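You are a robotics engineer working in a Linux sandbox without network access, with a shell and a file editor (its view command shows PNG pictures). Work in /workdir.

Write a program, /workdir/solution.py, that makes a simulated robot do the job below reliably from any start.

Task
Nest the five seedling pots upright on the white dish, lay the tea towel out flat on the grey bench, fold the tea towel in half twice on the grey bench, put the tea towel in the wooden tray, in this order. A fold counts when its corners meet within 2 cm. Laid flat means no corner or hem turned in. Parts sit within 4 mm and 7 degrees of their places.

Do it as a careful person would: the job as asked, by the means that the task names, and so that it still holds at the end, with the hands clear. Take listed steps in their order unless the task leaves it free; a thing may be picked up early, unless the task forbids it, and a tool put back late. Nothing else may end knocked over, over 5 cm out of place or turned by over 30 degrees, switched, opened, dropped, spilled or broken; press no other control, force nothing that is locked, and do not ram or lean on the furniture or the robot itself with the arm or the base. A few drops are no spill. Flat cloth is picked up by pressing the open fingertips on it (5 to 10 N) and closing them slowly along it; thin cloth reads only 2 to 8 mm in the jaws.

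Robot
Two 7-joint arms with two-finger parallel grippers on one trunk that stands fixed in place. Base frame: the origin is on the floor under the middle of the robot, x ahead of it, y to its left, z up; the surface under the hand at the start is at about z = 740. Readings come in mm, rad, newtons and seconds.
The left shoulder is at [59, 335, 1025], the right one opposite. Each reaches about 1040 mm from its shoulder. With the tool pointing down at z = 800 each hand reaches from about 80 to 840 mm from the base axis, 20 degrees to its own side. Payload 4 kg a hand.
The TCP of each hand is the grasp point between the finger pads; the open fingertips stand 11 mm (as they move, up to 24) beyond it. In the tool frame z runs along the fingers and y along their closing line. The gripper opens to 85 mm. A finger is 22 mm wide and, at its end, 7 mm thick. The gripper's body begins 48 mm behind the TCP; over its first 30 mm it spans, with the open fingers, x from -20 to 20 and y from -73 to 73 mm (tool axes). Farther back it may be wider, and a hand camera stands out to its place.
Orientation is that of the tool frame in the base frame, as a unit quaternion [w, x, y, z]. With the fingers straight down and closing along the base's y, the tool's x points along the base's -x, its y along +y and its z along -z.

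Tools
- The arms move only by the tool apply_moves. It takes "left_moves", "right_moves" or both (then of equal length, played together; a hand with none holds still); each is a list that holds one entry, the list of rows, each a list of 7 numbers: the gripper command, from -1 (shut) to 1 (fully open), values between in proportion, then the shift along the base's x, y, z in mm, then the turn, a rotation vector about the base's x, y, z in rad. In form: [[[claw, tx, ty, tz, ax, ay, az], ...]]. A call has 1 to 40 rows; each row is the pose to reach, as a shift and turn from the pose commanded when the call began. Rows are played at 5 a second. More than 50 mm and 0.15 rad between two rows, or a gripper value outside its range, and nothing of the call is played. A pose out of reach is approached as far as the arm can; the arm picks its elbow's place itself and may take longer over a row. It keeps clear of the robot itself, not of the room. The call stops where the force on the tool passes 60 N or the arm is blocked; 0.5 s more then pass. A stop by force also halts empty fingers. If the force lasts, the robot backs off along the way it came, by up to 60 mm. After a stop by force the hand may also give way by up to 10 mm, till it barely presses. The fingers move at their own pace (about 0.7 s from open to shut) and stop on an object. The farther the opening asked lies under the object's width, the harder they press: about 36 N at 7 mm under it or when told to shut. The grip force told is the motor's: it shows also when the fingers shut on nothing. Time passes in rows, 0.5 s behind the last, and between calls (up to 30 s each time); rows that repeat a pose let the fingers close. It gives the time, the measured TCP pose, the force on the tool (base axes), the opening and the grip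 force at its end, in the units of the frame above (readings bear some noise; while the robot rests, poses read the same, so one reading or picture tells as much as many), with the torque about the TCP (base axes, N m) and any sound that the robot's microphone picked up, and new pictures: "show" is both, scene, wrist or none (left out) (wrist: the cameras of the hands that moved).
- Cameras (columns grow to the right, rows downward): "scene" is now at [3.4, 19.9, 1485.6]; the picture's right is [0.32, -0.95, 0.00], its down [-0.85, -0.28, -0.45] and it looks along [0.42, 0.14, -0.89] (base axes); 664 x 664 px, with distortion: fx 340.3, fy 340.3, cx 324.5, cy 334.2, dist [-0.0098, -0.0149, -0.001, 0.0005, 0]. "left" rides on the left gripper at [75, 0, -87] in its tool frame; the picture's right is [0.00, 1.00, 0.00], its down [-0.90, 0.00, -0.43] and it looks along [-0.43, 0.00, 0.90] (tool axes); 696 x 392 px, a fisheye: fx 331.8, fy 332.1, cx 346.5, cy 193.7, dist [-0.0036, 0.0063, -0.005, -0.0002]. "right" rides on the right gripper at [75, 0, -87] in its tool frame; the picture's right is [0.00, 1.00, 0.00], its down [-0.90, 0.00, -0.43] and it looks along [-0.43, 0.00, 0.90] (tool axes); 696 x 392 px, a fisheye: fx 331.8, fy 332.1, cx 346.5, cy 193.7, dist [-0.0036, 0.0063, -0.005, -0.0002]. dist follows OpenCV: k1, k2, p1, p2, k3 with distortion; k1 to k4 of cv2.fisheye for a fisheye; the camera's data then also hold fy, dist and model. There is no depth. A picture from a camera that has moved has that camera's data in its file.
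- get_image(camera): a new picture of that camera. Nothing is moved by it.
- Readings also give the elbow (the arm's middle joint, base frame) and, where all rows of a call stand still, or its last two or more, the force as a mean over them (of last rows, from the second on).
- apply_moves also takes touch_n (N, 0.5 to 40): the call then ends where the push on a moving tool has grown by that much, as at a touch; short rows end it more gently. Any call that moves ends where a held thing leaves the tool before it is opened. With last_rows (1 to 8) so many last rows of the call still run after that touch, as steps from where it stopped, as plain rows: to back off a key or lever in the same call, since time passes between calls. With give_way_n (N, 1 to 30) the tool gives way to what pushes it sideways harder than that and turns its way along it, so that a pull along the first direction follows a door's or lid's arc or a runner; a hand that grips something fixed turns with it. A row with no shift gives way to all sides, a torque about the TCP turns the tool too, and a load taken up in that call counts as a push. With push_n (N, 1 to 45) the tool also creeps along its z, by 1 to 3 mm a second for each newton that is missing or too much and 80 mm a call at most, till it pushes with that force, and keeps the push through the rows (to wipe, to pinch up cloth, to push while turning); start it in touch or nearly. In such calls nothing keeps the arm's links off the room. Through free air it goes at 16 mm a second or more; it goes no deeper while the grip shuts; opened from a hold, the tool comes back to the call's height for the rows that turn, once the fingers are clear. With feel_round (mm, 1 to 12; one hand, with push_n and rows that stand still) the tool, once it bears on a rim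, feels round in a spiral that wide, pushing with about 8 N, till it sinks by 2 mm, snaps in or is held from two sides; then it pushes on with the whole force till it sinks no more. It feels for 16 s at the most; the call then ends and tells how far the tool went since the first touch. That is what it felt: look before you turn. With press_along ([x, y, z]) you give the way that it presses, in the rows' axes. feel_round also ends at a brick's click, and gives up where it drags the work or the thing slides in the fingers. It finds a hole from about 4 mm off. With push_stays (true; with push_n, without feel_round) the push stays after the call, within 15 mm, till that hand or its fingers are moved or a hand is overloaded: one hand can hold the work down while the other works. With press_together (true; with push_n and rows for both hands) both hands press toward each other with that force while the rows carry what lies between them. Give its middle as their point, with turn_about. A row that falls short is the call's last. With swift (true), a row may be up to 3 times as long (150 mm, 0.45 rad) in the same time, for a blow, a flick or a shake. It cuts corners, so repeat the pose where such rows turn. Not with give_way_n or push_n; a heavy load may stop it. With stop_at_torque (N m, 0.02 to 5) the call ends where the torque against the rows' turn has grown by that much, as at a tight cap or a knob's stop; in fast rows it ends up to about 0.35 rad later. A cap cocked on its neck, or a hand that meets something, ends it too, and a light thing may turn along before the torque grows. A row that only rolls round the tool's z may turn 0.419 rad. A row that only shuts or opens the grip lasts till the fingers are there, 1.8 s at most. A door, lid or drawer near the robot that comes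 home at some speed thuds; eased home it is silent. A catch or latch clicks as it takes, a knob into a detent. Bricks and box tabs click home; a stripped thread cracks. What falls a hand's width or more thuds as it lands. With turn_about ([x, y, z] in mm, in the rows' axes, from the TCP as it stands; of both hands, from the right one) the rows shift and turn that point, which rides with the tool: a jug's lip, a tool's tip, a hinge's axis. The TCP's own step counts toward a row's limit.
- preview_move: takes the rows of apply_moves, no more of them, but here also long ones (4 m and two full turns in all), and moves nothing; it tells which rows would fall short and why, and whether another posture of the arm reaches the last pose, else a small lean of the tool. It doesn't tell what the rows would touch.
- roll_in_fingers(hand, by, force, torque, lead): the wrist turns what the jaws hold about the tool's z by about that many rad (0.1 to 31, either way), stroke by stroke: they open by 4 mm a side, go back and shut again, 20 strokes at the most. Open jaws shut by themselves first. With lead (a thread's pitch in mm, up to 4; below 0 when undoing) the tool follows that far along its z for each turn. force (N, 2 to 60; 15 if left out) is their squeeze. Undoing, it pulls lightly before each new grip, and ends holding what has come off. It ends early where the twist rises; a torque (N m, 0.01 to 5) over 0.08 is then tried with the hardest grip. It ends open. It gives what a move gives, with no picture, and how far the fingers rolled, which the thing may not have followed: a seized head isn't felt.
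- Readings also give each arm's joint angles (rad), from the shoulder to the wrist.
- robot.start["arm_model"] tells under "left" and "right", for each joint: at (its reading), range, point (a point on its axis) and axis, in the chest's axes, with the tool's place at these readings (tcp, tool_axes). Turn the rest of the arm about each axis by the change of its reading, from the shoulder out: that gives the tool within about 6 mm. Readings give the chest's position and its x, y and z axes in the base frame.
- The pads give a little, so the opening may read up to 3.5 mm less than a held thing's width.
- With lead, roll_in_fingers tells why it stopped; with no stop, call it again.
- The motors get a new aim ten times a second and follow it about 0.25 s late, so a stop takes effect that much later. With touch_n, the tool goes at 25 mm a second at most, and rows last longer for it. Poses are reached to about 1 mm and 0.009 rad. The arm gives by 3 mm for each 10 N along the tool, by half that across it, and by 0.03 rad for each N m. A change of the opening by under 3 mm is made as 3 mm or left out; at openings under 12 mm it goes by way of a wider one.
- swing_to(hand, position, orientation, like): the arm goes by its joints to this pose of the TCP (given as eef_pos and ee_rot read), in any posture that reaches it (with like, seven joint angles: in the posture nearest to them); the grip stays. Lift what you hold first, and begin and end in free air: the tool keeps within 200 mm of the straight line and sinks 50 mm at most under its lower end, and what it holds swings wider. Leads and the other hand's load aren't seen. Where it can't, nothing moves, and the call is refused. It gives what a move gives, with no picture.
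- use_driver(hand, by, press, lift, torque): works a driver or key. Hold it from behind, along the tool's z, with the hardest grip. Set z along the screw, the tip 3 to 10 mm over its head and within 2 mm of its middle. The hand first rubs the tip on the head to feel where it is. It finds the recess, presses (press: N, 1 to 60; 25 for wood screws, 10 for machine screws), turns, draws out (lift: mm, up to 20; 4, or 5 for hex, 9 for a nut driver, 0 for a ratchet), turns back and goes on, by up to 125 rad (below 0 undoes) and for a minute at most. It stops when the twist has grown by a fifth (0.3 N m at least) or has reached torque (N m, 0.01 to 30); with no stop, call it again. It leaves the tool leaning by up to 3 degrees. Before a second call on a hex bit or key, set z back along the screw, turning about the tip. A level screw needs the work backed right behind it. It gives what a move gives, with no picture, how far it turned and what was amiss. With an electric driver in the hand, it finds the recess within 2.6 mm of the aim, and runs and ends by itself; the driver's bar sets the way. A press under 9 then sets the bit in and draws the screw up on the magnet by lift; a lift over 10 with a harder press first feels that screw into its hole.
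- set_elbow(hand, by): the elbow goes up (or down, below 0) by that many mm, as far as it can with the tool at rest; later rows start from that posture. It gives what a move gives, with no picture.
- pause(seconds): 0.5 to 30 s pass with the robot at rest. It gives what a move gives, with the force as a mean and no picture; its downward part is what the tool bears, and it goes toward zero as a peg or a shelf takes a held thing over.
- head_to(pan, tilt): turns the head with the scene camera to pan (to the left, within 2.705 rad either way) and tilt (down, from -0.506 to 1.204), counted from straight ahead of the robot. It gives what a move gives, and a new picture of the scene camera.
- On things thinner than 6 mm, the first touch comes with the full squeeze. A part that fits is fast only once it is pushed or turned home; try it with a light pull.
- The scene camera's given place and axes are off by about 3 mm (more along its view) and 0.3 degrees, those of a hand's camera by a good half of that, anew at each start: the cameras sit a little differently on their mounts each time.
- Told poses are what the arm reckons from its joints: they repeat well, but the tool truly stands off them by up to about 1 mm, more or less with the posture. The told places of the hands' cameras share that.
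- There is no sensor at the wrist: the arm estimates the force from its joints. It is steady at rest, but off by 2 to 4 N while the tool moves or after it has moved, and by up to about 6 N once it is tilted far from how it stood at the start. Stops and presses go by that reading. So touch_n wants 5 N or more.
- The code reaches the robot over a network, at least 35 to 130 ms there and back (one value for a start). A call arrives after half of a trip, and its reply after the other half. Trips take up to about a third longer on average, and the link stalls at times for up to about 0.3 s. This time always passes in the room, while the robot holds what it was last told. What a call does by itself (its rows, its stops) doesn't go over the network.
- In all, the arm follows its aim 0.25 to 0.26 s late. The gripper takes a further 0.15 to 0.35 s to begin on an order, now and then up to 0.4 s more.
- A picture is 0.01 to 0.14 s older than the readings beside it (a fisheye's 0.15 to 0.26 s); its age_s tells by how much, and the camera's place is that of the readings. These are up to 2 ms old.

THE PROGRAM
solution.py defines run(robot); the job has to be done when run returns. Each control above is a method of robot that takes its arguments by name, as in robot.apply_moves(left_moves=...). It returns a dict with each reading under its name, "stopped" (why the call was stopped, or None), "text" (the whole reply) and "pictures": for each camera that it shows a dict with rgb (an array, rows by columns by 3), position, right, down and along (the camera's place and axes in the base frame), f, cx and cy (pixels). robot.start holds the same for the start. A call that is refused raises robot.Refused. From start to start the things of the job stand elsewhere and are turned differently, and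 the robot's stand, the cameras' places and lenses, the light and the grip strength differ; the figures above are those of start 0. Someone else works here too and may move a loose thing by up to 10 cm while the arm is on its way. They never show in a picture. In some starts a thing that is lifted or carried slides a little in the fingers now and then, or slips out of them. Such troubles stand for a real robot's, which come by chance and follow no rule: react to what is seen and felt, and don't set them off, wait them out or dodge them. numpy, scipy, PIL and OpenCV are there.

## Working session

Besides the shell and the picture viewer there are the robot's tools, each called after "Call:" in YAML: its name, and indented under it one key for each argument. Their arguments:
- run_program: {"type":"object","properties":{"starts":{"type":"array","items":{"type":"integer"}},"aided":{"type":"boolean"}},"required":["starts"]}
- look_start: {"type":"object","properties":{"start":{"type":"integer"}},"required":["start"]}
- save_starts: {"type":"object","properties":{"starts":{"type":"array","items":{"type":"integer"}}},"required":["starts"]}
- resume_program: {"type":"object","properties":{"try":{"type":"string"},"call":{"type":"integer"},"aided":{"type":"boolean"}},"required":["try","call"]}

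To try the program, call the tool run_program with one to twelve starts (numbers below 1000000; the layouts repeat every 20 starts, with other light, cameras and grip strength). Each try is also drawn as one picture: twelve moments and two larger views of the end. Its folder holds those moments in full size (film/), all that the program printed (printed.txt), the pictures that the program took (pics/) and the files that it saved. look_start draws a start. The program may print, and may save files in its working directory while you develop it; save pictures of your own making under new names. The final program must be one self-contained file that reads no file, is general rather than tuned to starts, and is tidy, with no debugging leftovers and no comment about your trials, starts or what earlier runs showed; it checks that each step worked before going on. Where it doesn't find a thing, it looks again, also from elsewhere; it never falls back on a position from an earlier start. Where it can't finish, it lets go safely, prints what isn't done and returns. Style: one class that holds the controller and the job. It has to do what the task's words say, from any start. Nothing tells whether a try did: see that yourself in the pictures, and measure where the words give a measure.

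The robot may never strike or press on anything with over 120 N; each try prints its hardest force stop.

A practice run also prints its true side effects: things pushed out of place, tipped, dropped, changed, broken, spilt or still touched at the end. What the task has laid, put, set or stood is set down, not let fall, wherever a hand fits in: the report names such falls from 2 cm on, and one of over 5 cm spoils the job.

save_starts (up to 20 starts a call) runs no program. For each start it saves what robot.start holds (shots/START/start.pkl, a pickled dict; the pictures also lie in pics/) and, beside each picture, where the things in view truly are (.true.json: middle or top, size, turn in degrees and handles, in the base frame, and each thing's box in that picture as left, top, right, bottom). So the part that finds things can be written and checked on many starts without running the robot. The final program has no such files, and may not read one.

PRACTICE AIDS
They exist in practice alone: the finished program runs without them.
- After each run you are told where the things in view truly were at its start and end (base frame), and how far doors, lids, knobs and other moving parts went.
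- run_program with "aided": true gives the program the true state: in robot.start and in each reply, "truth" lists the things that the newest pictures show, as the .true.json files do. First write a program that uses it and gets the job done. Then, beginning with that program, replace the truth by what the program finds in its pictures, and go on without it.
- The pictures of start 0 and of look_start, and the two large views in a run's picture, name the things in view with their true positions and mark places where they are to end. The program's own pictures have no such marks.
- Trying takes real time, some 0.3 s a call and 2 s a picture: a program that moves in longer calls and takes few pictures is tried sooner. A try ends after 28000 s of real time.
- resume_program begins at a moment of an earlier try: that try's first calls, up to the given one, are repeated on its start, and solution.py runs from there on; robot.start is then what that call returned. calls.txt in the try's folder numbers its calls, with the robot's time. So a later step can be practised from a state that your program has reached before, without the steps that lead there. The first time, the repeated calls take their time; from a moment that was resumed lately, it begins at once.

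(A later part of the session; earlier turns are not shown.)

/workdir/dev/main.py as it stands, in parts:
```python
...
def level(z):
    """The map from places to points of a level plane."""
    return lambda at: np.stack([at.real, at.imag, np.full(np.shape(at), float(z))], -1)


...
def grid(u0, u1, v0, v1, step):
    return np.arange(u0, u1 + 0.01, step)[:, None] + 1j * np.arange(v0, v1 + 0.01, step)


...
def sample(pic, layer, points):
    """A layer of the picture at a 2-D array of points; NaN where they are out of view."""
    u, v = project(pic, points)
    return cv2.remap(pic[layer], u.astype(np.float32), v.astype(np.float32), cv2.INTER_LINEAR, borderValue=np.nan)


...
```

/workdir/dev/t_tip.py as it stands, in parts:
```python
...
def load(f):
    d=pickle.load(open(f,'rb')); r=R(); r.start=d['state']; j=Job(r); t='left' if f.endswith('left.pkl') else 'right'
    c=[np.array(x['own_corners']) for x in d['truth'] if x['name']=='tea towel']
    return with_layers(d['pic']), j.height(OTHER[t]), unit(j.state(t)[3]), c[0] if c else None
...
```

```bash
cd /workdir; sed -n 720,1000p dev/main.py
```

```text
                continue
            at, z = tip[0], tip[1] + 21
            self.travel({taker: [pose(at - 90 * facing, z), pose(at + 22 * facing, z)]}, step=30)
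            self.go(taker, pose(gap=0))
            if self.holds(taker):
                self.go(holder, pose(z=min(self.height(holder) + 110, 1615)), step=5, touch_n=5)
                length = np.hypot(abs(self.place(holder) - self.place(taker)), self.height(holder) - self.height(taker))
                self.carry({holder: [pose(z=self.height(holder) - 15)], taker: [pose()]})
                return length
            self.go(taker, pose(gap=85))
            self.travel({taker: [pose(at - 120 * facing)]})
        raise Trouble("the towel's lowest corner could not be taken")

    def hand_over(self, holder, length):
        """Brings the lower hand over the upper one, which lets go where the towel falls clear of the bench."""
        taker, side = OTHER[holder], 1j * SIDE[holder]
        low, high = self.height(taker), 1420
        self.carry({holder: [pose(FOOT + 100 * side, low + 0.8 * length), pose(z=high - 0.45 * length)],
                    taker: [pose(FOOT - 60 * side, low + 0.1 * length), pose(z=high)]}, step=35)
        self.go(holder, pose(gap=85))
        self.travel({holder: [pose(FOOT + 200 * side)]})
        if self.twisted(holder):
            self.park(holder)

    def lay_diagonal(self, length):
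        """Lays the towel down from two opposite corners, so that the other two stick out; the left hand lets go."""
        half = length / 2 - 12
        y = 1j * (self.dish.imag + 5 - half)

        def both(x, z, left, right):
            return [self.reaching("left", x + y + 1j * half, z, -1.1, -1j * left),
                    self.reaching("right", x + y - 1j * half, z, np.pi / 2, 1j * right)]

        self.carry_pairs([both(540, 1130, 0.2, 0.4)], step=35, hold=2)
        self.carry_pairs([both(590, 1090, 0.2, 0.4), both(460, 1000, 0.2, 0.3), both(350, 900, 0.3, 0.2),
                          both(260, 800, 0.35, 0)], step=28)
        self.go("left", pose(z=780))
        self.go("left", pose(gap=60))
        self.travel({"left": [pose(self.place("left") + 50j, 850), pose(z=930)]})

    def view_peaks(self):
        """A picture of the two corners that stick out, and where the right one is expected."""
        guess = self.place("right") - 250j * heading(PEAK)
        self.travel({"left": [self.rise("left", 930), self.over("left", guess + 10, 950, PEAK - 1.5 * np.pi, 85)]}, hold=1)
        return self.look("left"), guess

    def uncover(self, pic, guess):
        """Turns the left corner's flap back from where it covers the right one."""
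        corner, axis, *_ = find_corner(pic, guess + 240j, -1, -PEAK + np.arange(-8, 9) * 0.1, 130)
        self.pinch({"left": (corner + axis * (40 - 22j), np.angle(1j * axis), 0)}, 54)
        at = self.place("left")
        way = [(at - 40, 830), (at - 120, 825), (280 + 1j * at.imag, 780)]
        self.carry({"left": [self.reaching("left", spot, z, np.angle(1j * axis), 0) for spot, z in way]}, step=25)
        self.go("left", pose(gap=60))

    def pinch_peak(self):
        """The left hand pinches the corner that shares a hem with the right hand's."""
        for look in range(2):
            pic, guess = self.view_peaks()
            with suppress(Trouble):
                corner, axis, *_ = find_corner(pic, guess, 1, PEAK + np.arange(-8, 9) * 0.1, 130, 0.75)
                break
            if not look:
                self.uncover(pic, guess)
        else:
            raise Trouble("the towel's second corner does not show")
        self.pinch({"left": (corner + axis * (TAIL + 26j), np.angle(-axis) - np.pi / 2, 0)}, 2 * TAIL + 5)

    def lane(self, clear=np.inf):
        """The middle of the room between tray and dish, or of a towel that is so far clear of the tray."""
        centre, axis, length, width = self.tray
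        tray = centre.imag + abs(axis.imag) * length / 2 + abs(axis.real) * width / 2
        dish = self.dish.imag - DISH_RADIUS
        return 1j * (min(tray + clear + WIDTH / 2, dish - 18 - WIDTH / 2) if clear < np.inf else (tray + dish) / 2 - 5)

    def hang(self):
        """Lifts the towel by two corners of a hem and draws that hem straight; gives half the hands' distance."""
        y = self.lane()
        self.carry({hand: [pose(z=self.height(hand) + 90)] for hand in HANDS}, step=30)
        self.carry_pairs([self.pair(450 + y - 20j, 125, 1030, 0.1), self.pair(540 + y, 125, 1290, 1.0)], step=35)
        wide = self.pair(540 + y, 175, 1290, 1.0)
        self.move({hand: [end] for hand, end in zip(HANDS, wide)}, step=5, touch_n=5)
        return abs(self.place("left") - self.place("right")) / 2 - 5

    def spread(self):
        """Lays the hanging towel down toward the robot, its free hem trailing."""
        half, y = self.hang(), self.lane()
        self.carry_pairs([self.pair(730 + y, half, 1290, 1.25)], step=22, hold=3)
        way = [(720, 1225, 1.2), (615, 1168, 0.9), (450, 1030, 0.4), (310, 870, 0), (self.edge + 25, 765, 0)]
        self.carry_pairs([self.pair(x + y, half, z, lean) for x, z, lean in way], step=22)
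        self.move({hand: [pose(gap=60)] for hand in HANDS})
        self.travel({hand: [pose(self.place(hand) - 10, 790), pose(z=850)] for hand in HANDS}, step=20)
        if any(map(self.twisted, HANDS)):
            self.park(*HANDS)

    def slide(self, starts, middle):
        """Slides the towel under the shut fingertips, till they are side by side about a middle."""
        self.press({hand: (starts[hand], 0, 0) for hand in HANDS}, 0, push=6)
        half = abs(starts["left"] - starts["right"]) / 2 + 1
        goals = {hand: middle + 1j * SIDE[hand] * half for hand in HANDS}
        self.move({hand: [pose(at, lean=self.lean_for(hand, at, BENCH, 1))] for hand, at in goals.items()}, step=10, push_n=6)
        self.travel({hand: [pose(z=800)] for hand in HANDS}, step=20)

    def view_sides(self, x, z):
        """Pictures of the towel's two long edges, each with the place where that edge is expected."""
        places = {hand: x + self.lane() + 135j * SIDE[hand] for hand in HANDS}
        self.travel({hand: [self.rise(hand, 890), self.over(hand, at, z, INWARD[hand], 85)] for hand, at in places.items()}, hold=1)
        return {hand: (self.look(hand), at) for hand, at in places.items()}

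    def smooth(self):
        """Lets the near hem fall open over the bench's edge, then draws the towel back by its far hem."""
        y = self.lane()
        self.slide({hand: self.edge + 145 + y + 105j * SIDE[hand] for hand in HANDS}, self.edge + 25 + y)
        starts = {}
        for hand, (pic, guess) in self.view_sides(self.edge + 310, 900).items():
            with suppress(Trouble):
                corner, axis, *_ = find_corner(pic, guess, SIDE[hand], np.pi + np.arange(-6, 7) * 0.07, 120)
                starts[hand] = corner + axis * (18 + 62j * SIDE[hand])
        if not starts:
            raise Trouble("the towel's far hem does not show")
        if len(starts) < 2 or abs(starts["left"] - starts["right"] - 1j * (WIDTH - 124)) > 65:
            hand = max(starts, key=lambda hand: SIDE[hand] * (starts[hand] - y).imag)
            starts[hand] += 20j * SIDE[hand]
            starts[OTHER[hand]] = starts[hand] - 175j * SIDE[hand]
        self.slide(starts, self.edge + 30 + LENGTH - 18 + y)

    def find_hems(self):
        """The corners of the far hem (1) and of the near one (-1), where both of them show about a width apart."""
        views, hems = self.view_sides(self.edge + 22 + LENGTH / 2, 960), {}
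        for way in (1, -1):
            with suppress(Trouble):
                hem = {hand: find_corner(pic, middle + way * 220, way * SIDE[hand], np.angle(-way) + np.arange(-5, 6) * 0.05, 75)
                       for hand, (pic, middle) in views.items()}
                if abs(hem["left"].at - hem["right"].at - 1j * WIDTH) < 80:
                    hems[way] = hem
        return hems

    def iron(self, hem):
        """Strokes the near corners outward and presses them down, since a pinch leaves them curled."""
        middle, across = (hem["left"].at + hem["right"].at) / 2, unit(hem["left"].at - hem["right"].at)
        ways = {}
        for hand in HANDS:
            tip, inward = middle + SIDE[hand] * across * WIDTH / 2, -across * (1j + SIDE[hand])
            ways[hand] = [self.reaching(hand, tip + inward * d, BENCH + z, INWARD[hand], 0) for d, z in ((50, 50), (50, 8), (9, 7))]
            ways[hand][0][4] = 0
        self.travel({hand: way[:2] for hand, way in ways.items()})
        self.travel({hand: way[2:] for hand, way in ways.items()}, step=10)
        self.bear_down(HANDS, 9)
        self.travel({hand: [pose(z=800)] for hand in HANDS}, step=20)

    def pinch_hem(self, hems):
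        """Pinches a hem at both corners; the far one if it can, so that the hems take turns at hanging free."""
        if not hems:
            raise Trouble("both hems of the towel are out of shape")
        way = max(hems)
        self.pinch({hand: (corner.at + corner.axis * (TAIL + 28j * way * SIDE[hand]), INWARD[hand] + np.angle(-way * corner.axis), 0)
                    for hand, corner in hems[way].items()}, 2 * TAIL + 5)

    def flatten(self):
        holder = "left"
        self.grab_heap(holder)
        for turn in range(5):
            length = self.take_lowest(holder)
            if turn and length > 558 - 12 * turn or turn == 4:
                break
            self.hand_over(holder, length)
            holder = OTHER[holder]
        self.lay_diagonal(length)
        self.pinch_peak()
        for turn in range(4):
            self.spread()
            self.smooth()
            hems = self.find_hems()
            if len(hems) == 2:
                self.iron(hems[-1])
                hems = self.find_hems()
            if lies_flat(hems):
                return hems
            if turn < 3:
                self.pinch_hem(hems)
        raise Trouble("the towel does not lie flat")

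    # Folding

    def fold_once(self, hems):
        """Lifts the towel by the middles of its long edges and lays it down doubled, the crease toward the robot."""
        far, near = ({hand: corner.at for hand, corner in hems[way].items()} for way in (1, -1))
        axis = unit(sum(far.values()) - sum(near.values()))
        middle = np.mean([*far.values(), *near.values()])
        half = abs(far["left"] + near["left"] - far["right"] - near["right"]) / 4 - 22
        self.pinch({hand: (middle + 1j * SIDE[hand] * half * axis, INWARD[hand] + np.angle(axis), 0.28j * axis * (hand == "left"))
                    for hand in HANDS}, 50)
        y = self.lane(50)
        self.carry({hand: [pose(z=BENCH + 100)] for hand in HANDS}, step=20)
        self.carry_pairs([self.pair(middle.real + 1j * middle.imag, half, 1010), self.pair(540 + y, half, 1050)], step=25, hold=2)
        self.settle(540 + y, half)
        self.carry_pairs([self.pair(690 + y, half, 1005, 0.3)], step=25, hold=3)
        self.carry_pairs([self.pair(x + y, half, z, lean) for x, z, lean in
                          [(665, 985, 0.25), (570, 930, 0.1), (415, 770, 0), (390, 750, 0)]], step=20)
        self.move({hand: [pose(gap=40)] for hand in HANDS})
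        self.travel({hand: [pose(self.place(hand) - 10, 790), pose(z=850)] for hand in HANDS}, step=25)
        return 500 + y, hems[1]["left"].white

    def settle(self, middle, half):
        """Tilts the hanging towel from side to side, less each time, so that its two halves hang alike."""
        self.carry({hand: [pose(middle + 1j * SIDE[hand] * np.sqrt(half ** 2 - rise ** 2), 1050 + SIDE[hand] * rise)
                           for rise in (25, 50, 25, 0, -35, 0, 18, 0, -8, 0)] for hand in HANDS}, step=25, hold=2)

    def in_line(self, places, z, axis):
        """Poses of both hands on a line that points away from the robot, the left hand farther off."""
        return [self.reaching(hand, places[hand], z, np.angle(axis), -0.1 * axis * SIDE[hand]) for hand in HANDS]

    def scoop(self, inner, axis, gap, push, layers):
        """Takes up the towel's right edge: one finger of each hand holds the cloth down, the other sweeps the edge to it."""
        places = {hand: at - 0.5j * axis * gap for hand, at in inner.items()}
        self.travel({"right": [self.rise("right", 900), pose(places["right"] - 220j - 20, 900, np.angle(axis), 0.1 * axis, gap)],
                     "left": [self.rise("left", 900), pose(places["left"] + 20 * axis, 900, np.angle(axis), -0.1 * axis, gap)]})
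        self.press({hand: (at, np.angle(axis), axis * (1.1j * layers / gap - 0.1 * SIDE[hand])) for hand, at in places.items()},
                   gap, push, layers=layers / 2)
        self.shut(HANDS, push, gap // 4, 0.5j * axis * gap)

    def release(self, outward, gap):
        """Opens the hands to one side, so that the edge they hold falls that way, and lifts them off."""
        ways = {}
        for hand in HANDS:
            at, z, _, lean, _ = self.state(hand)
            slope = outward + 0j, abs((lean / outward).real)
            ways[hand] = [pose(at + outward * g / 2, z + slope[1] * g / 2, gap=g) for g in np.linspace(14, gap, 5)]
        self.move(ways, hold=3)
        self.travel({hand: [pose(z=800), pose(z=890)] for hand in HANDS}, step=25)
        self.travel({"right": [pose(self.place("right") - 160j - 20, 900)]})

    # The whole job

    def let_go(self):
        """Sets down whatever cloth is held and takes the hands clear."""
        self.now = self.robot.pause(seconds=0.5)
        holding = [hand for hand in HANDS if self.gap[hand] < 1 and self.holds(hand) and self.height(hand) > BENCH + 60]
        holder = max(holding, key=self.height, default=None)
        others = sorted(set(HANDS) - {holder}, key=lambda hand: -SIDE[hand] * self.place(hand).imag)
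        with suppress(Trouble):
            self.move({hand: [pose(gap=70)] for hand in others})
        for hand in others:
            self.withdraw(hand)
        if holder:
            with suppress(Trouble):
                y, yaw = self.lane(), INWARD[holder] / 2
                self.hoist(holder, FOOT, max(self.height(holder), 1400))
                self.travel({holder: [pose(FOOT + y), self.reaching(holder, 520 + y, 1150, yaw, 0.6 * heading(yaw)),
                                      self.over(holder, 480 + y, 950, yaw), self.over(holder, 400 + y, 785, yaw)]}, step=30)
            self.withdraw(holder)

    def withdraw(self, hand):
        for _ in range(3):
            with suppress(Trouble):
                self.go(hand, pose(gap=85))
                return self.park(hand)

    def handle_towel(self):
        self.locate_tray()
        for _ in range(8):
            try:
                self.stow(*self.fold_again(*self.fold_once(self.flatten())))
                return
            except Trouble as trouble:
                print("Starting the towel again:", trouble)
                self.let_go()
        raise Trouble("the towel could not be folded")

    def work(self):
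        self.park(*HANDS)
        self.nest_pots()
        self.park("left")
        self.handle_towel()
        self.park(*HANDS)


def run(robot):
    Job(robot).work()
```

```bash
cd /workdir; cat dev/x6.py; cat dev/wrap.py; cat dev/build.py; cat dev/dry.py; cat dev/short.py
```

```text
    ORDER = [0, 2, 3, 4, 8, 9, 10, 11, 12, 13, 15, 19, 14, 17, 1, 5, 6, 7, 16, 18]
    index = property(lambda s: s.ORDER.index(s.layout))
    restarts = 0

    def corners(self, camera):
        self.look(camera)
        return self.own[:, 0] + 1j * self.own[:, 1]

    def outline(self):
        quad = np.array([t for t in self.truth if t["name"] == "tea towel"][0]["corners"])
        return quad[:, 0] + 1j * quad[:, 1]

    def nest_pots(self):
        self.locate_dish()

    def spread(self):
        log("== spread")
        Job.spread(self)

    def settle(self, middle, half):
        self.look("scene")
        if self.index % 3:
            Job.settle(self, middle, half)
            self.look("scene")

    def let_go(self):
        log("== let_go", traceback.format_exc().splitlines()[-1])
        self.restarts += 1
        Job.let_go(self)
        if self.restarts >= 2 or self.now["time_s"] > 260:
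            raise RuntimeError("enough")

    def view_edges(self, middle):
        self.travel({hand: [self.rise(hand, 900), self.over(hand, middle + 40 + 200j * SIDE[hand], 915, INWARD[hand], 85)] for hand in HANDS}, hold=1)
        return {hand: self.look(hand) for hand in HANDS}

    def view_top(self, hand, middle, axis):
        side = 1j * axis * SIDE[hand]
        self.travel({hand: [self.rise(hand, 900), self.over(hand, middle + 30 * axis - 5 * side, 950, np.angle(-side), 85, 0.25 * -side)]}, hold=1)
        return self.look(hand)

    def fold_again(self, middle, white):
        log("== fold_again")
        self.view_edges(middle)
        c = self.own[:, 0] + 1j * self.own[:, 1]
        top, bottom = (sorted(c[k], key=lambda p: p.imag) for k in (([1, 2], [0, 3]) if white else ([0, 3], [1, 2])))
        crease = sorted(sorted(self.outline(), key=lambda p: p.real)[:2], key=lambda p: p.imag)
        log("RES1", self.index % 3 > 0, rnd(np.array(top) - bottom), "top", rnd(top), "crease", rnd(crease))
        axis = unit(sum(top) - sum(crease))
        g = (39, 45)[self.index % 2]
        d = ((top[0] - bottom[0]) / axis).imag
        inner, goal = {}, {}
        for hand, s in (("left", 30), ("right", 218)):
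            p, q = (top[k] + (crease[k] - top[k]) * s / 243 for k in (0, 1))
            dh = d * (1 - s / 243)
            inner[hand] = p + 1j * axis * (g + max(-dh, 0) - 0.3 * abs(dh))
            goal[hand] = q - 1j * axis * (((inner[hand] - p) / axis).imag + dh - 1) + 1j * axis * dh * 0.7
        gap = int(g + 8 + 0.7 * abs(d))
        self.scoop(inner, axis, gap, 9, 2)
        c1 = self.corners("left")
        log("EXP2", g, gap, "d", rnd(d), "gaps", self.opening("left"), self.opening("right"), "moved", rnd((c1 - c).imag))
        start = {hand: self.place(hand) for hand in HANDS}
        def arc(way):
            self.carry_pairs([self.in_line({h: start[h] + (goal[h] - start[h]) * t for h in HANDS}, BENCH + z, axis) for t, z in way], step=16, hold=2)
        arc([(0.04, 25), (0.25, 75), (0.5, 100)])
        self.look("left"); self.look("scene")
        arc([(0.75, 78), (0.95, 30), (1, 11)])
        self.look("left")
        self.release(1j * axis, 56)
        self.look("left")
        middle = (sum(top) + sum(crease)) / 4 + 88j * axis
        self.view_top("left", middle, axis)
        c2 = self.own[:, 0] + 1j * self.own[:, 1]
        log("RES2", rnd(abs(c2[:, None] - c2).max()), rnd(c2 - top[1]), "static moved", rnd((c2 - c)[c.imag > c.imag.mean()]))
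        return middle, axis, white

    def stow(self, middle, axis, white):
        log("== stow")
        c0 = self.own[:, 0] + 1j * self.own[:, 1]
        a, b = sorted(sorted(self.outline(), key=lambda p: p.imag)[:2], key=lambda p: p.real)
        axis = unit(b - a)
        gap, half, mode = 64, 96, (0, 1, 2, 0)[self.index // 3 % 4]
        at = (a + b) / 2 + 1j * axis * (gap - 9)
        self.scoop({h: at + axis * half * SIDE[h] for h in HANDS}, axis, gap, 8, 4)
        c1 = self.corners("left")
        log("EXP3", mode, "gaps", self.opening("left"), self.opening("right"), "moved", rnd((c1 - c0).imag))
        centre, along, *_ = self.tray
        def line(at, z, axis):
            return self.in_line({h: at + axis * half * SIDE[h] for h in HANDS}, z, axis)
        side = 1j * along
        if mode < 2:
            z = (792, 825)[mode]
            self.carry_pairs([line(at - 25j * axis, 770, axis), line(at - 60j * axis, z, axis), line(centre + 150 * side, z, along), line(centre + 60 * side, z, along)], step=16)
            self.look("left")
            self.carry_pairs([line(centre + 10 * side, 785, along), line(centre - 30 * side, 757, along)], step=12, hold=2)
        else:
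            self.carry_pairs([line(at + 10j * axis, 780, axis), line(at + 50j * axis, 860, axis), line(at, 905, axis), line(centre + 100 * side, 905, along)], step=20, hold=3)
            self.look("left")
            self.carry_pairs([line(centre + k * side, z, along) for k, z in ((95, 872), (65, 845), (-10, 775), (-30, 757))], step=12, hold=2)
        self.look("left")
        self.release(-side, 54)
        self.travel({"left": [pose(self.place("left") + 250j + 30, 930)]})
        self.park("left")
        self.view_top("right", centre, along)
        c2 = self.own[:, 0] + 1j * self.own[:, 1]
        log("RES3", mode, rnd(abs(c2[:, None] - c2).max()), rnd((c0 - c0.mean()) / axis), "->", rnd((c2 - c2.mean()) / along), "in tray", rnd((c2.mean() - centre) / along))


# ---------------------------------------------------------------- development harness
import inspect, json, pickle, time, traceback

LAYOUTS = @LAYOUTS@
T0 = time.time()
LOG = open("log.txt", "w")


def rnd(v):
    if isinstance(v, (tuple, list)):
        return "(" + ", ".join(rnd(x) for x in v) + ")"
    if isinstance(v, np.ndarray):
        return rnd(v.tolist()) if v.ndim else rnd(v.item())
    if isinstance(v, complex):
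        return f"{v.real:.1f}{v.imag:+.1f}j" if abs(v) > 1.01 or v == 0 else f"<{np.degrees(np.angle(v)):.1f}"
    if isinstance(v, (float, np.floating)):
        return f"{v:.2f}" if abs(v) < 10 else f"{v:.1f}"
    return str(v)[:60]


def log(*a):
    print(*a, file=LOG, flush=True)


def traced(f):
    def g(*a, **k):
        out = f(*a, **k)
        log("     ", f.__name__, "->", rnd(out))
        return out
    return g


for _n in @TRACED@:
    if _n in globals():
        globals()[_n] = traced(globals()[_n])


def where():
    skip = ("where", "play", "move", "go", "travel", "carry", "carry_pairs", "look", "g", "<dictcomp>", "<listcomp>", "<genexpr>", "overview", "pinch", "<lambda>")
    f = inspect.currentframe()
    while f.f_code.co_name in skip:
        f = f.f_back
    return f"{f.f_code.co_name}_{f.f_lineno}"


class Counter:
    def __init__(self, robot):
        self.robot, self.start, self.Refused, self.n = robot, robot.start, robot.Refused, 0

    def __getattr__(self, name):
        def call(**k):
            self.n += 1
            return getattr(self.robot, name)(**k)
        return call


def staged(name):
    def g(self, *a):
        log(f"== {name}{rnd(a)[:40]} after call {self.robot.n}")
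        return getattr(Job, name)(self, *a)
    return g


class Dev(Job):
    def __init__(self, robot):
        super().__init__(Counter(robot))
        self.layout = LAYOUTS.get(tuple(robot.start["left_eef_pos"][:2]), -1)
        self.shots, self.calls, self.truth = 0, 0, []

    def play(self, rows, options):
        try:
            ok = super().play(rows, options)
        except Trouble as t:
            log("TROUBLE", where(), t, self.now.get("stopped"))
            raise
        s = self.now
        log(f"{s['time_s']:.0f}s/{time.time()-T0:.0f} {where()}", *[
            f"| {h[0]} {rnd(self.place(h))} z{self.height(h):.1f} F{s[h+'_contact_force']} gap {s[h+'_finger_gap']} gf {s[h+'_finger_force']:.0f}"
            + (f" MISS {self.miss({h: rows[-1][h]}):.0f}" if self.miss({h: rows[-1][h]}) > 8 and not options else "")
            for h in rows[0]], ("STOP " + s["stopped"][:90]) if s["stopped"] else "")
        return ok

    def look(self, camera):
        r = self.robot.get_image(camera=camera)
        pic = r["pictures"][camera]
        self.shots += 1
        self.truth = r.get("truth") or []
        name = f"s{self.shots:03d}_{where()}_{camera}"
        keep = {k: v for k, v in self.now.items() if k not in ("pictures", "text", "arm_model", "truth")}
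        pickle.dump({"pic": pic, "truth": self.truth, "state": keep}, open(name + ".pkl", "wb"))
        t = [t for t in self.truth if t["name"] == "tea towel"]
        if t:
            self.own = np.array(t[0]["own_corners"])
        log("   ", name, *([np.array(t[0]["own_corners"]).astype(int).tolist(), "open", t[0].get("lies_open")] if t and "pot" not in name else []))
        return with_layers(pic)

@EXTRA@

for _n in @STAGES@:
    if hasattr(Job, _n) and _n not in vars(Dev):
        setattr(Dev, _n, staged(_n))
RESUME = @RESUME@


def run(robot):
    job = Dev(robot)
    try:
        key = min(RESUME, key=lambda k: abs(np.array(k) - [*robot.start["left_eef_pos"], *robot.start["right_eef_pos"]]).sum()) if RESUME and robot.start["time_s"] > 0 else None
        if key:
            name, args, state, job.robot.n = pickle.loads(RESUME[key])
            vars(job).update(state)
            log("resumed at", name, job.robot.n, "time", robot.start["time_s"])
            job.resumed(name, args)
        else:
            job.work()
    except Exception:
        log(traceback.format_exc())
        print(traceback.format_exc()[-300:])
        job.look("scene")
import sys,pickle
# build.py extra.py [stage files...]
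L={tuple(pickle.load(open(f'/workdir/shots/{s}/start.pkl','rb'))['left_eef_pos'][:2]):s for s in range(20)}
extra=open('/workdir/dev/'+sys.argv[1]).read() if len(sys.argv)>1 else ''
R={}
for f in sys.argv[2:]:
    b=open(f,'rb').read(); R[pickle.loads(b)[2]['key']]=b
w=open('/workdir/dev/wrap.py').read().replace('@LAYOUTS@',repr(L)).replace('@EXTRA@',extra).replace('@RESUME@',repr(R))
w=w.replace('@TRACED@',repr(['fit_lying_pot','find_stripes','find_corner','lowest_tip','find_edge','find_tray']))
w=w.replace('@STAGES@',repr(['nest_pots','grab_heap','take_lowest','lay_diagonal','pinch_peak','spread','smooth','find_hems','iron','pinch_hem','fold_once','fold_again','stow','let_go']))
src=open('/workdir/dev/main.py').read()+w
compile(src,'s','exec'); open('/workdir/solution.py','w').write(src)
"""Kinematic dry run with stubbed vision: catches Python errors, reach problems and arm clashes."""
import sys,json,pickle,inspect; sys.path.insert(0,'dev')
import numpy as np, main, geo
from main import *
def seg(a,b,c,d):
    t=np.linspace(0,1,12)[:,None]; return np.linalg.norm((a+t*(b-a))[:,None]-(c+t*(d-c))[None],axis=2).min()
class Fake:
    class Refused(Exception): pass
    def __init__(s,S):
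        s.start=S; s.q={h:np.array(S[h+'_joint angles']) for h in HANDS}; s.gap={h:85 for h in HANDS}; s.t=0; s.said={}
        s.cmd={h:geo.fk(h,s.q[h])[:2] for h in HANDS}; s.start=dict(S,**s.read())
    def read(s):
        o={'stopped':None,'time_s':s.t}
        for h in HANDS:
            P,R=s.cmd[h]; x,y,z,w=Rotation.from_matrix(R).as_quat()
            o.update({h+'_eef_pos':P,h+'_ee_rot':[w,x,y,z],h+'_finger_gap':max(3,s.gap[h]),h+'_contact_force':[0,0,12],h+'_joint angles':list(s.q[h]),h+'_finger_force':0})
        return o
    def say(s,kind,v):
        f=[x for x in inspect.stack() if x.function not in ('say','apply_moves','play','move','go','travel','carry','carry_pairs','press','pinch','bear_down','slide','shut','arc')][0]
        k=(f.function,f.lineno,kind); s.said[k]=max(s.said.get(k,-1e9),round(v,2))
    def apply_moves(s,left_moves=None,right_moves=None,**k):
        mv={h:m[0] for h,m in zip(HANDS,(left_moves,right_moves)) if m}
        base=dict(s.cmd); n=len(list(mv.values())[0]); assert n<=40
        for h,m in mv.items():
            m=np.array([[0]*7]+m); assert np.linalg.norm(np.diff(m[:,1:4],axis=0),axis=1).max()<=50
            r=Rotation.from_rotvec(m[:,4:]); assert (r[1:]*r[:-1].inv()).magnitude().max()<=0.15
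        for i in range(n):
            for h,m in mv.items():
                p=base[h][0]+m[i][1:4]; r=Rotation.from_rotvec(m[i][4:])*Rotation.from_matrix(base[h][1])
                q=s.q[h].copy(); q[2]*=0.9
                s.q[h],e,er=geo.ik(h,p,r,q,40); s.cmd[h]=p,r.as_matrix(); s.gap[h]=(m[i][0]+1)*42.5
                if e>2 or er>0.02: s.say(h+' short',e+100*er)
            C={}
            for h in HANDS:
                P,R,pts,_=geo.fk(h,s.q[h])
                C[h]=[(pts[1],pts[3],50),(pts[3],pts[5],47),(pts[5],P-R[:,2]*100,47),(P-R[:,2]*100,P+R[:,2]*15,22),(P-R[:,2]*110+R[:,0]*30,P-R[:,2]*100+R[:,0]*80,28),(P-R[:,2]*150,P-R[:,2]*150-R[:,0]*55,28)]
            N=['upper','fore','wrist','fingers','camera','back']
            d,i1,i2=min((seg(a,b,c,e)-r1-r2,i1,i2) for i1,(a,b,r1) in enumerate(C['left']) for i2,(c,e,r2) in enumerate(C['right']))
            if d<20: s.say(f'clash {N[i1]}/{N[i2]}',-d)
            for h in HANDS:
                d=min(seg(a,b,np.array([3,10,740.]),np.array([3,20,1520.]))-r-50 for a,b,r in C[h])
                if d<0: s.say('trunk',-d)
                if s.stack is not None:
                    d=min(seg(a,b,s.stack-[0,0,100],s.stack)-r-29 for a,b,r in C[h])
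                    if d<30: s.say('stack',-d)
        s.t+=n*.2+.5
        return s.read()
    stack=None
    def head_to(s,**k): return s.read()
    def swing_to(s,hand,like,**k):
        P,R=s.cmd[hand]; s.q[hand]=geo.ik(hand,P,Rotation.from_matrix(R),like)[0]; s.say('swing '+hand,1); return s.read()
    def pause(s,**k): return s.read()
    def get_image(s,camera): return s.start
DX,DY=0,0
def go(n):
    S=pickle.load(open(f'shots/{n}/start.pkl','rb'))
    T=json.load(open(f'shots/{n}/pics/000_left.true.json'))['things']+json.load(open(f'shots/{n}/pics/000_scene.true.json'))['things']
    pots=list({complex(*t['centre'][:2]) for t in T if t['name']=='seedling pot'}); dish=[complex(*t['centre'][:2]) for t in T if t['name']=='white dish'][0]
    main.find_pots=lambda pic,z:list(pots); main.find_dish=lambda *a:(dish,1); main.fit_rim=lambda pic,l,g,z,*a:(g,z,1)
    def fs(pic,plane,count,width,window,guess,reach,angles):
        ax=heading(np.mean(angles)); return guess-ax*complex(window[0]+window[1],window[2]+window[3])/2,ax,1
    main.find_stripes=fs; main.hanging_outline=lambda *a:np.array([900.]); main.lowest_tip=lambda *a:np.array([540+DX,DY,950.])
    def fc(pic,guess,side,bearings,reach,least=0):
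        ax=heading(np.mean(bearings)); return Corner(guess-ax*(26+35j*side),ax,bool(ax.real>0),True)
    main.find_corner=fc; main.find_edge=lambda *a:181.
    tr=[t for t in T if t['name']=='wooden tray'][0]; ax=heading(np.radians(tr['yaw'])); ax=ax if abs(ax.real)>.7 else 1j*ax
    main.find_tray=lambda p:(complex(*tr['centre'][:2]),ax*np.sign(ax.real),315,235)
    R=Fake(S)
    ns=dict(vars(main),log=lambda *a:0,rnd=str,traceback=__import__('traceback'))
    exec('class X(Job):\n    pass\n'+(open('dev/'+EXTRA).read() if EXTRA else ''),ns)
    class D(ns['X']):
        layout=n; own=np.array([[500,40,741],[500,45,741],[500,380,741],[500,385,741.]]); truth=[dict(name='tea towel',corners=[[280,50,741],[520,50,741],[280,230,741],[520,230,741]])]
        GAP2=GAP3=60; PUSH2=PUSH3=9; INSET=20; TILT3=0
        def let_go(s):
            import traceback; traceback.print_exc(); raise SystemExit
        def find_hems(s):
            o=Job.find_hems(s); s.k=getattr(s,'k',0)+1
            if s.k==2: o[1]['left']=o[1]['left']._replace(out=False)
            return o
        def fold_again(s,m,w):
            y=m.imag; s.own=np.array([[620,y-172,741],[615,y-177,741],[615,y+167,741],[620,y+172,741.]]); s.truth=[dict(name='tea towel',corners=[[377,y-172,741],[620,y-172,741],[377,y+172,741],[620,y+172,741]])]
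            o=ns['X'].fold_again(s,m,w); s.truth=[dict(name='tea towel',corners=[[377,y+4,741],[620,y+4,741],[377,y+172,741],[620,y+172,741]])]
            return o
        def take_lowest(s,h): Job.take_lowest(s,h); return 570
        def has_pot(s): return True
        def locate_stack(s,pic): pass
        def flatten(s): R.stack=np.array([dish.real,dish.imag,850]); return Job.flatten(s)
    D(R).work()
    print(n,'time',round(R.t)); 
    for k,v in R.said.items(): print('   ',k,v)
EXTRA=sys.argv[1] if not sys.argv[1].isdigit() else ''
for n in sys.argv[1+bool(EXTRA):]: go(int(n))
import sys,re
on=False
for l in open(sys.argv[1]):
    if re.search(sys.argv[2],l): on=True
    if len(sys.argv)>3 and re.search(sys.argv[3],l): break
    if on and not re.search(r'find_tip_\d+ \||lowest_tip -> None|s\d+_find_tip|^  File|^    [a-z~^]+[ .~(]',l): print(re.sub(r' F\[[^\]]*\]','',l.rstrip())[:190] if 'bear' not in l else l.rstrip()[:190])
```

```bash
cd /workdir; cat dev/ortho.py dev/both.py dev/sheet.py; ls runs/018_start*/ | grep -E "view_edges|view_top|dictcomp" | head -40; grep -h RES1 runs/01[78]_start*/log.txt; nproc
```

```text
"""ortho.py out cols x0 x1 y0 y1 px files... : top view (x up, y left) with true corners"""
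import sys,pickle,os; sys.path.insert(0,'dev')
import numpy as np, cv2
from main import *
out,cols=sys.argv[1],int(sys.argv[2]); x0,x1,y0,y1,px=map(float,sys.argv[3:8])
ims=[]
for f in sys.argv[8:]:
    d=pickle.load(open(f,'rb')); pic=dict(d['pic']); pic['c']=pic['rgb'].astype(np.float32)
    cells=grid(x0,x1,y0,y1,px)[::-1,::-1]
    im=np.nan_to_num(sample(pic,'c',level(742)(cells))).astype(np.uint8)[:,:,::-1].copy()
    for t in d['truth']:
        if t['name']=='tea towel':
            for k,c in enumerate(t['own_corners']):
                p=(int((y1-c[1])/px),int((x1-c[0])/px)); cv2.circle(im,p,3,(0,0,255),-1); cv2.putText(im,f"{k}:{c[2]:.0f}",(p[0]+4,p[1]-4),0,0.4,(0,0,200),1)
    cv2.putText(im,'/'.join(f.split('/')[-2:])[4:-4],(4,14),0,0.42,(0,160,0),1); ims.append(im)
while len(ims)%cols: ims.append(ims[0]*0)
cv2.imwrite(out,np.vstack([np.hstack(ims[i:i+cols]) for i in range(0,len(ims),cols)]))
"""both.py out cols x0 x1 px stage-regex runs... : merged top view of the left+right pictures that follow each stage mark"""
import sys,pickle,os,re; sys.path.insert(0,'dev')
import numpy as np, cv2
from main import *
out,cols=sys.argv[1],int(sys.argv[2]); x0,x1,px=map(float,sys.argv[3:6]); rx=sys.argv[6]
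ims=[]
for run in sys.argv[7:]:
    L=open(run+'/log.txt').read().splitlines()
    for i,l in enumerate(L):
        if re.match('== '+rx,l):
            names=[]
            for m in L[i+1:]:
                if m.startswith('=='): break
                k=re.match(r'\s+(s\d+_\w+_(left|right))',m)
                if k: names.append(k[1])
            if len(names)<2: continue
            ds=[pickle.load(open(f'{run}/{n}.pkl','rb')) for n in names[:2]]
            yc=np.mean([d['pic']['position'][1] for d in ds])
            y0,y1=yc-220,yc+220
            cells=grid(x0,x1,y0,y1,px)[::-1,::-1]
            v=[]
            for d in ds:
                pic=dict(d['pic']); pic['c']=pic['rgb'].astype(np.float32)
                v.append(np.nan_to_num(sample(pic,'c',level(742)(cells))))
            im=np.clip(np.where((cells.imag>yc)[...,None],v[0],v[1])*1.15,0,255).astype(np.uint8)[:,:,::-1].copy()
            for t in ds[0]['truth']:
                if t['name']=='tea towel':
                    for k,c in enumerate(t['own_corners']):
                        p=(int((y1-c[1])/px),int((x1-c[0])/px)); cv2.circle(im,p,2,(0,0,255),-1)
            cv2.putText(im,run.split('start')[1]+' '+names[0][:4],(4,14),0,0.5,(0,120,0),2); ims.append(im)
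while len(ims)%cols: ims.append(ims[0]*0)
cv2.imwrite(out,np.vstack([np.hstack(ims[i:i+cols]) for i in range(0,len(ims),cols)]))
print(len(ims))
import sys, glob, cv2, numpy as np, os
# sheet.py out cols scale files...
out, cols, scale = sys.argv[1], int(sys.argv[2]), float(sys.argv[3])
ims = []
for f in sys.argv[4:]:
    if f.endswith('.pkl'):
        import pickle
        im = pickle.load(open(f, 'rb'))['pic']['rgb'][:, :, ::-1].copy()
    else:
        im = cv2.imread(f)
    im = cv2.resize(im, None, fx=scale, fy=scale, interpolation=cv2.INTER_AREA if scale < 1 else cv2.INTER_CUBIC)
    cv2.putText(im, os.path.basename(f)[:-4], (4, 14), 0, 0.5, (0, 0, 255), 1)
    ims.append(im)
rows = []
for i in range(0, len(ims), cols):
    r = ims[i:i + cols]
    h = max(a.shape[0] for a in r)
    rows.append(np.hstack([np.pad(a, ((0, h - a.shape[0]), (0, 0), (0, 0))) for a in r]))
w = max(r.shape[1] for r in rows)
cv2.imwrite(out, np.vstack([np.pad(r, ((0, 0), (0, w - r.shape[1]), (0, 0))) for r in rows]))
s031_view_edges_1131_left.pkl
s032_view_edges_1131_right.pkl
s038_view_top_1136_left.pkl
s042_view_top_1136_right.pkl
s033_view_edges_1131_left.pkl
s034_view_edges_1131_right.pkl
s040_view_top_1136_left.pkl
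s044_view_top_1136_right.pkl
s046_view_edges_1131_left.pkl
s047_view_edges_1131_right.pkl
s053_view_top_1136_left.pkl
s057_view_top_1136_right.pkl
s061_view_edges_1131_left.pkl
s062_view_edges_1131_right.pkl
s068_view_top_1136_left.pkl
s072_view_top_1136_right.pkl
s074_view_edges_1131_left.pkl
s075_view_edges_1131_right.pkl
s081_view_top_1136_left.pkl
s085_view_top_1136_right.pkl
s043_view_edges_1131_left.pkl
s044_view_edges_1131_right.pkl
s050_view_top_1136_left.pkl
s054_view_top_1136_right.pkl
s037_view_edges_1131_left.pkl
s038_view_edges_1131_right.pkl
s044_view_top_1136_left.pkl
s048_view_top_1136_right.pkl
s034_view_edges_1131_left.pkl
s035_view_edges_1131_right.pkl
s041_view_top_1136_left.pkl
s045_view_top_1136_right.pkl
RES1 False (5.0+8.0j, 7.0+10.0j) top (620.0-31.0j, 615.0+314.0j) crease (376.0-35.0j, 372.0+306.0j)
RES1 True (-2.0-4.0j, 3.0-4.0j) top (615.0+63.0j, 619.0+406.0j) crease (375.0+69.0j, 375.0+408.0j)
RES1 False (7.0+9.0j, 3.0+8.0j) top (619.0+70.0j, 619.0+416.0j) crease (377.0+67.0j, 376.0+410.0j)
RES1 True (17.0-5.0j, 72.0+38.0j) top (620.0+42.0j, 616.0+387.0j) crease (378.0+42.0j, 365.0+376.0j)
RES1 True (6.0+20.0j, 4.0+3.0j) top (618.0+61.0j, 620.0+391.0j) crease (373.0+47.0j, 375.0+387.0j)
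RES1 True (-1.0+1.0j, 7.0+1.0j) top (618.0+9.0j, 619.0+355.0j) crease (372.0+8.0j, 376.0+351.0j)
RES1 True (6.0+6.0j, 7.0+5.0j) top (621.0+155.0j, 619.0+499.0j) crease (376.0+152.0j, 374.0+494.0j)
RES1 True (4.0-5.0j, 6.0-5.0j) top (621.0-35.0j, 619.0+312.0j) crease (373.0-30.0j, 377.0+312.0j)
2
```

```bash
cd /workdir; cat > dev/edges.py <<'E'
import sys,pickle,glob; sys.path.insert(0,'dev')
import numpy as np, cv2
from main import *
ims=[]
for f in sys.argv[2:]:
    d=pickle.load(open(f,'rb')); pic=dict(d['pic']); pic['c']=pic['rgb'].astype(np.float32)
    c=np.array([t for t in d['truth'] if t['name']=='tea towel'][0]['own_corners'])
    y=c[:,1].max() if 'left.pkl' in f else c[:,1].min()
    s=1 if 'left.pkl' in f else -1
    y0,y1=sorted((y-60*s,y+30*s)); x0,x1=355,645; px=0.45
    cells=grid(x0,x1,y0,y1,px).T[::-1]
    im=np.clip(np.nan_to_num(sample(pic,'c',level(745)(cells)))*1.15,0,255).astype(np.uint8)[:,:,::-1].copy()
    for k,p in enumerate(c):
        q=(int((p[0]-x0)/px),int((y1-p[1])/px)); cv2.circle(im,q,2,(0,0,255),-1); cv2.putText(im,f"{k}:{p[2]:.0f}",(q[0]+4,q[1]-4),0,0.4,(0,0,200),1)
    cv2.putText(im,f[5:17]+f[-9:-4],(4,14),0,0.45,(0,120,0),1); ims.append(im[:200])
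cv2.imwrite(sys.argv[1],np.vstack([np.hstack(ims[i:i+2]) for i in range(0,len(ims),2)]))
E
python dev/edges.py viz/e.png runs/018_start*/s*view_edges*pkl
```

```text
(no output)
```

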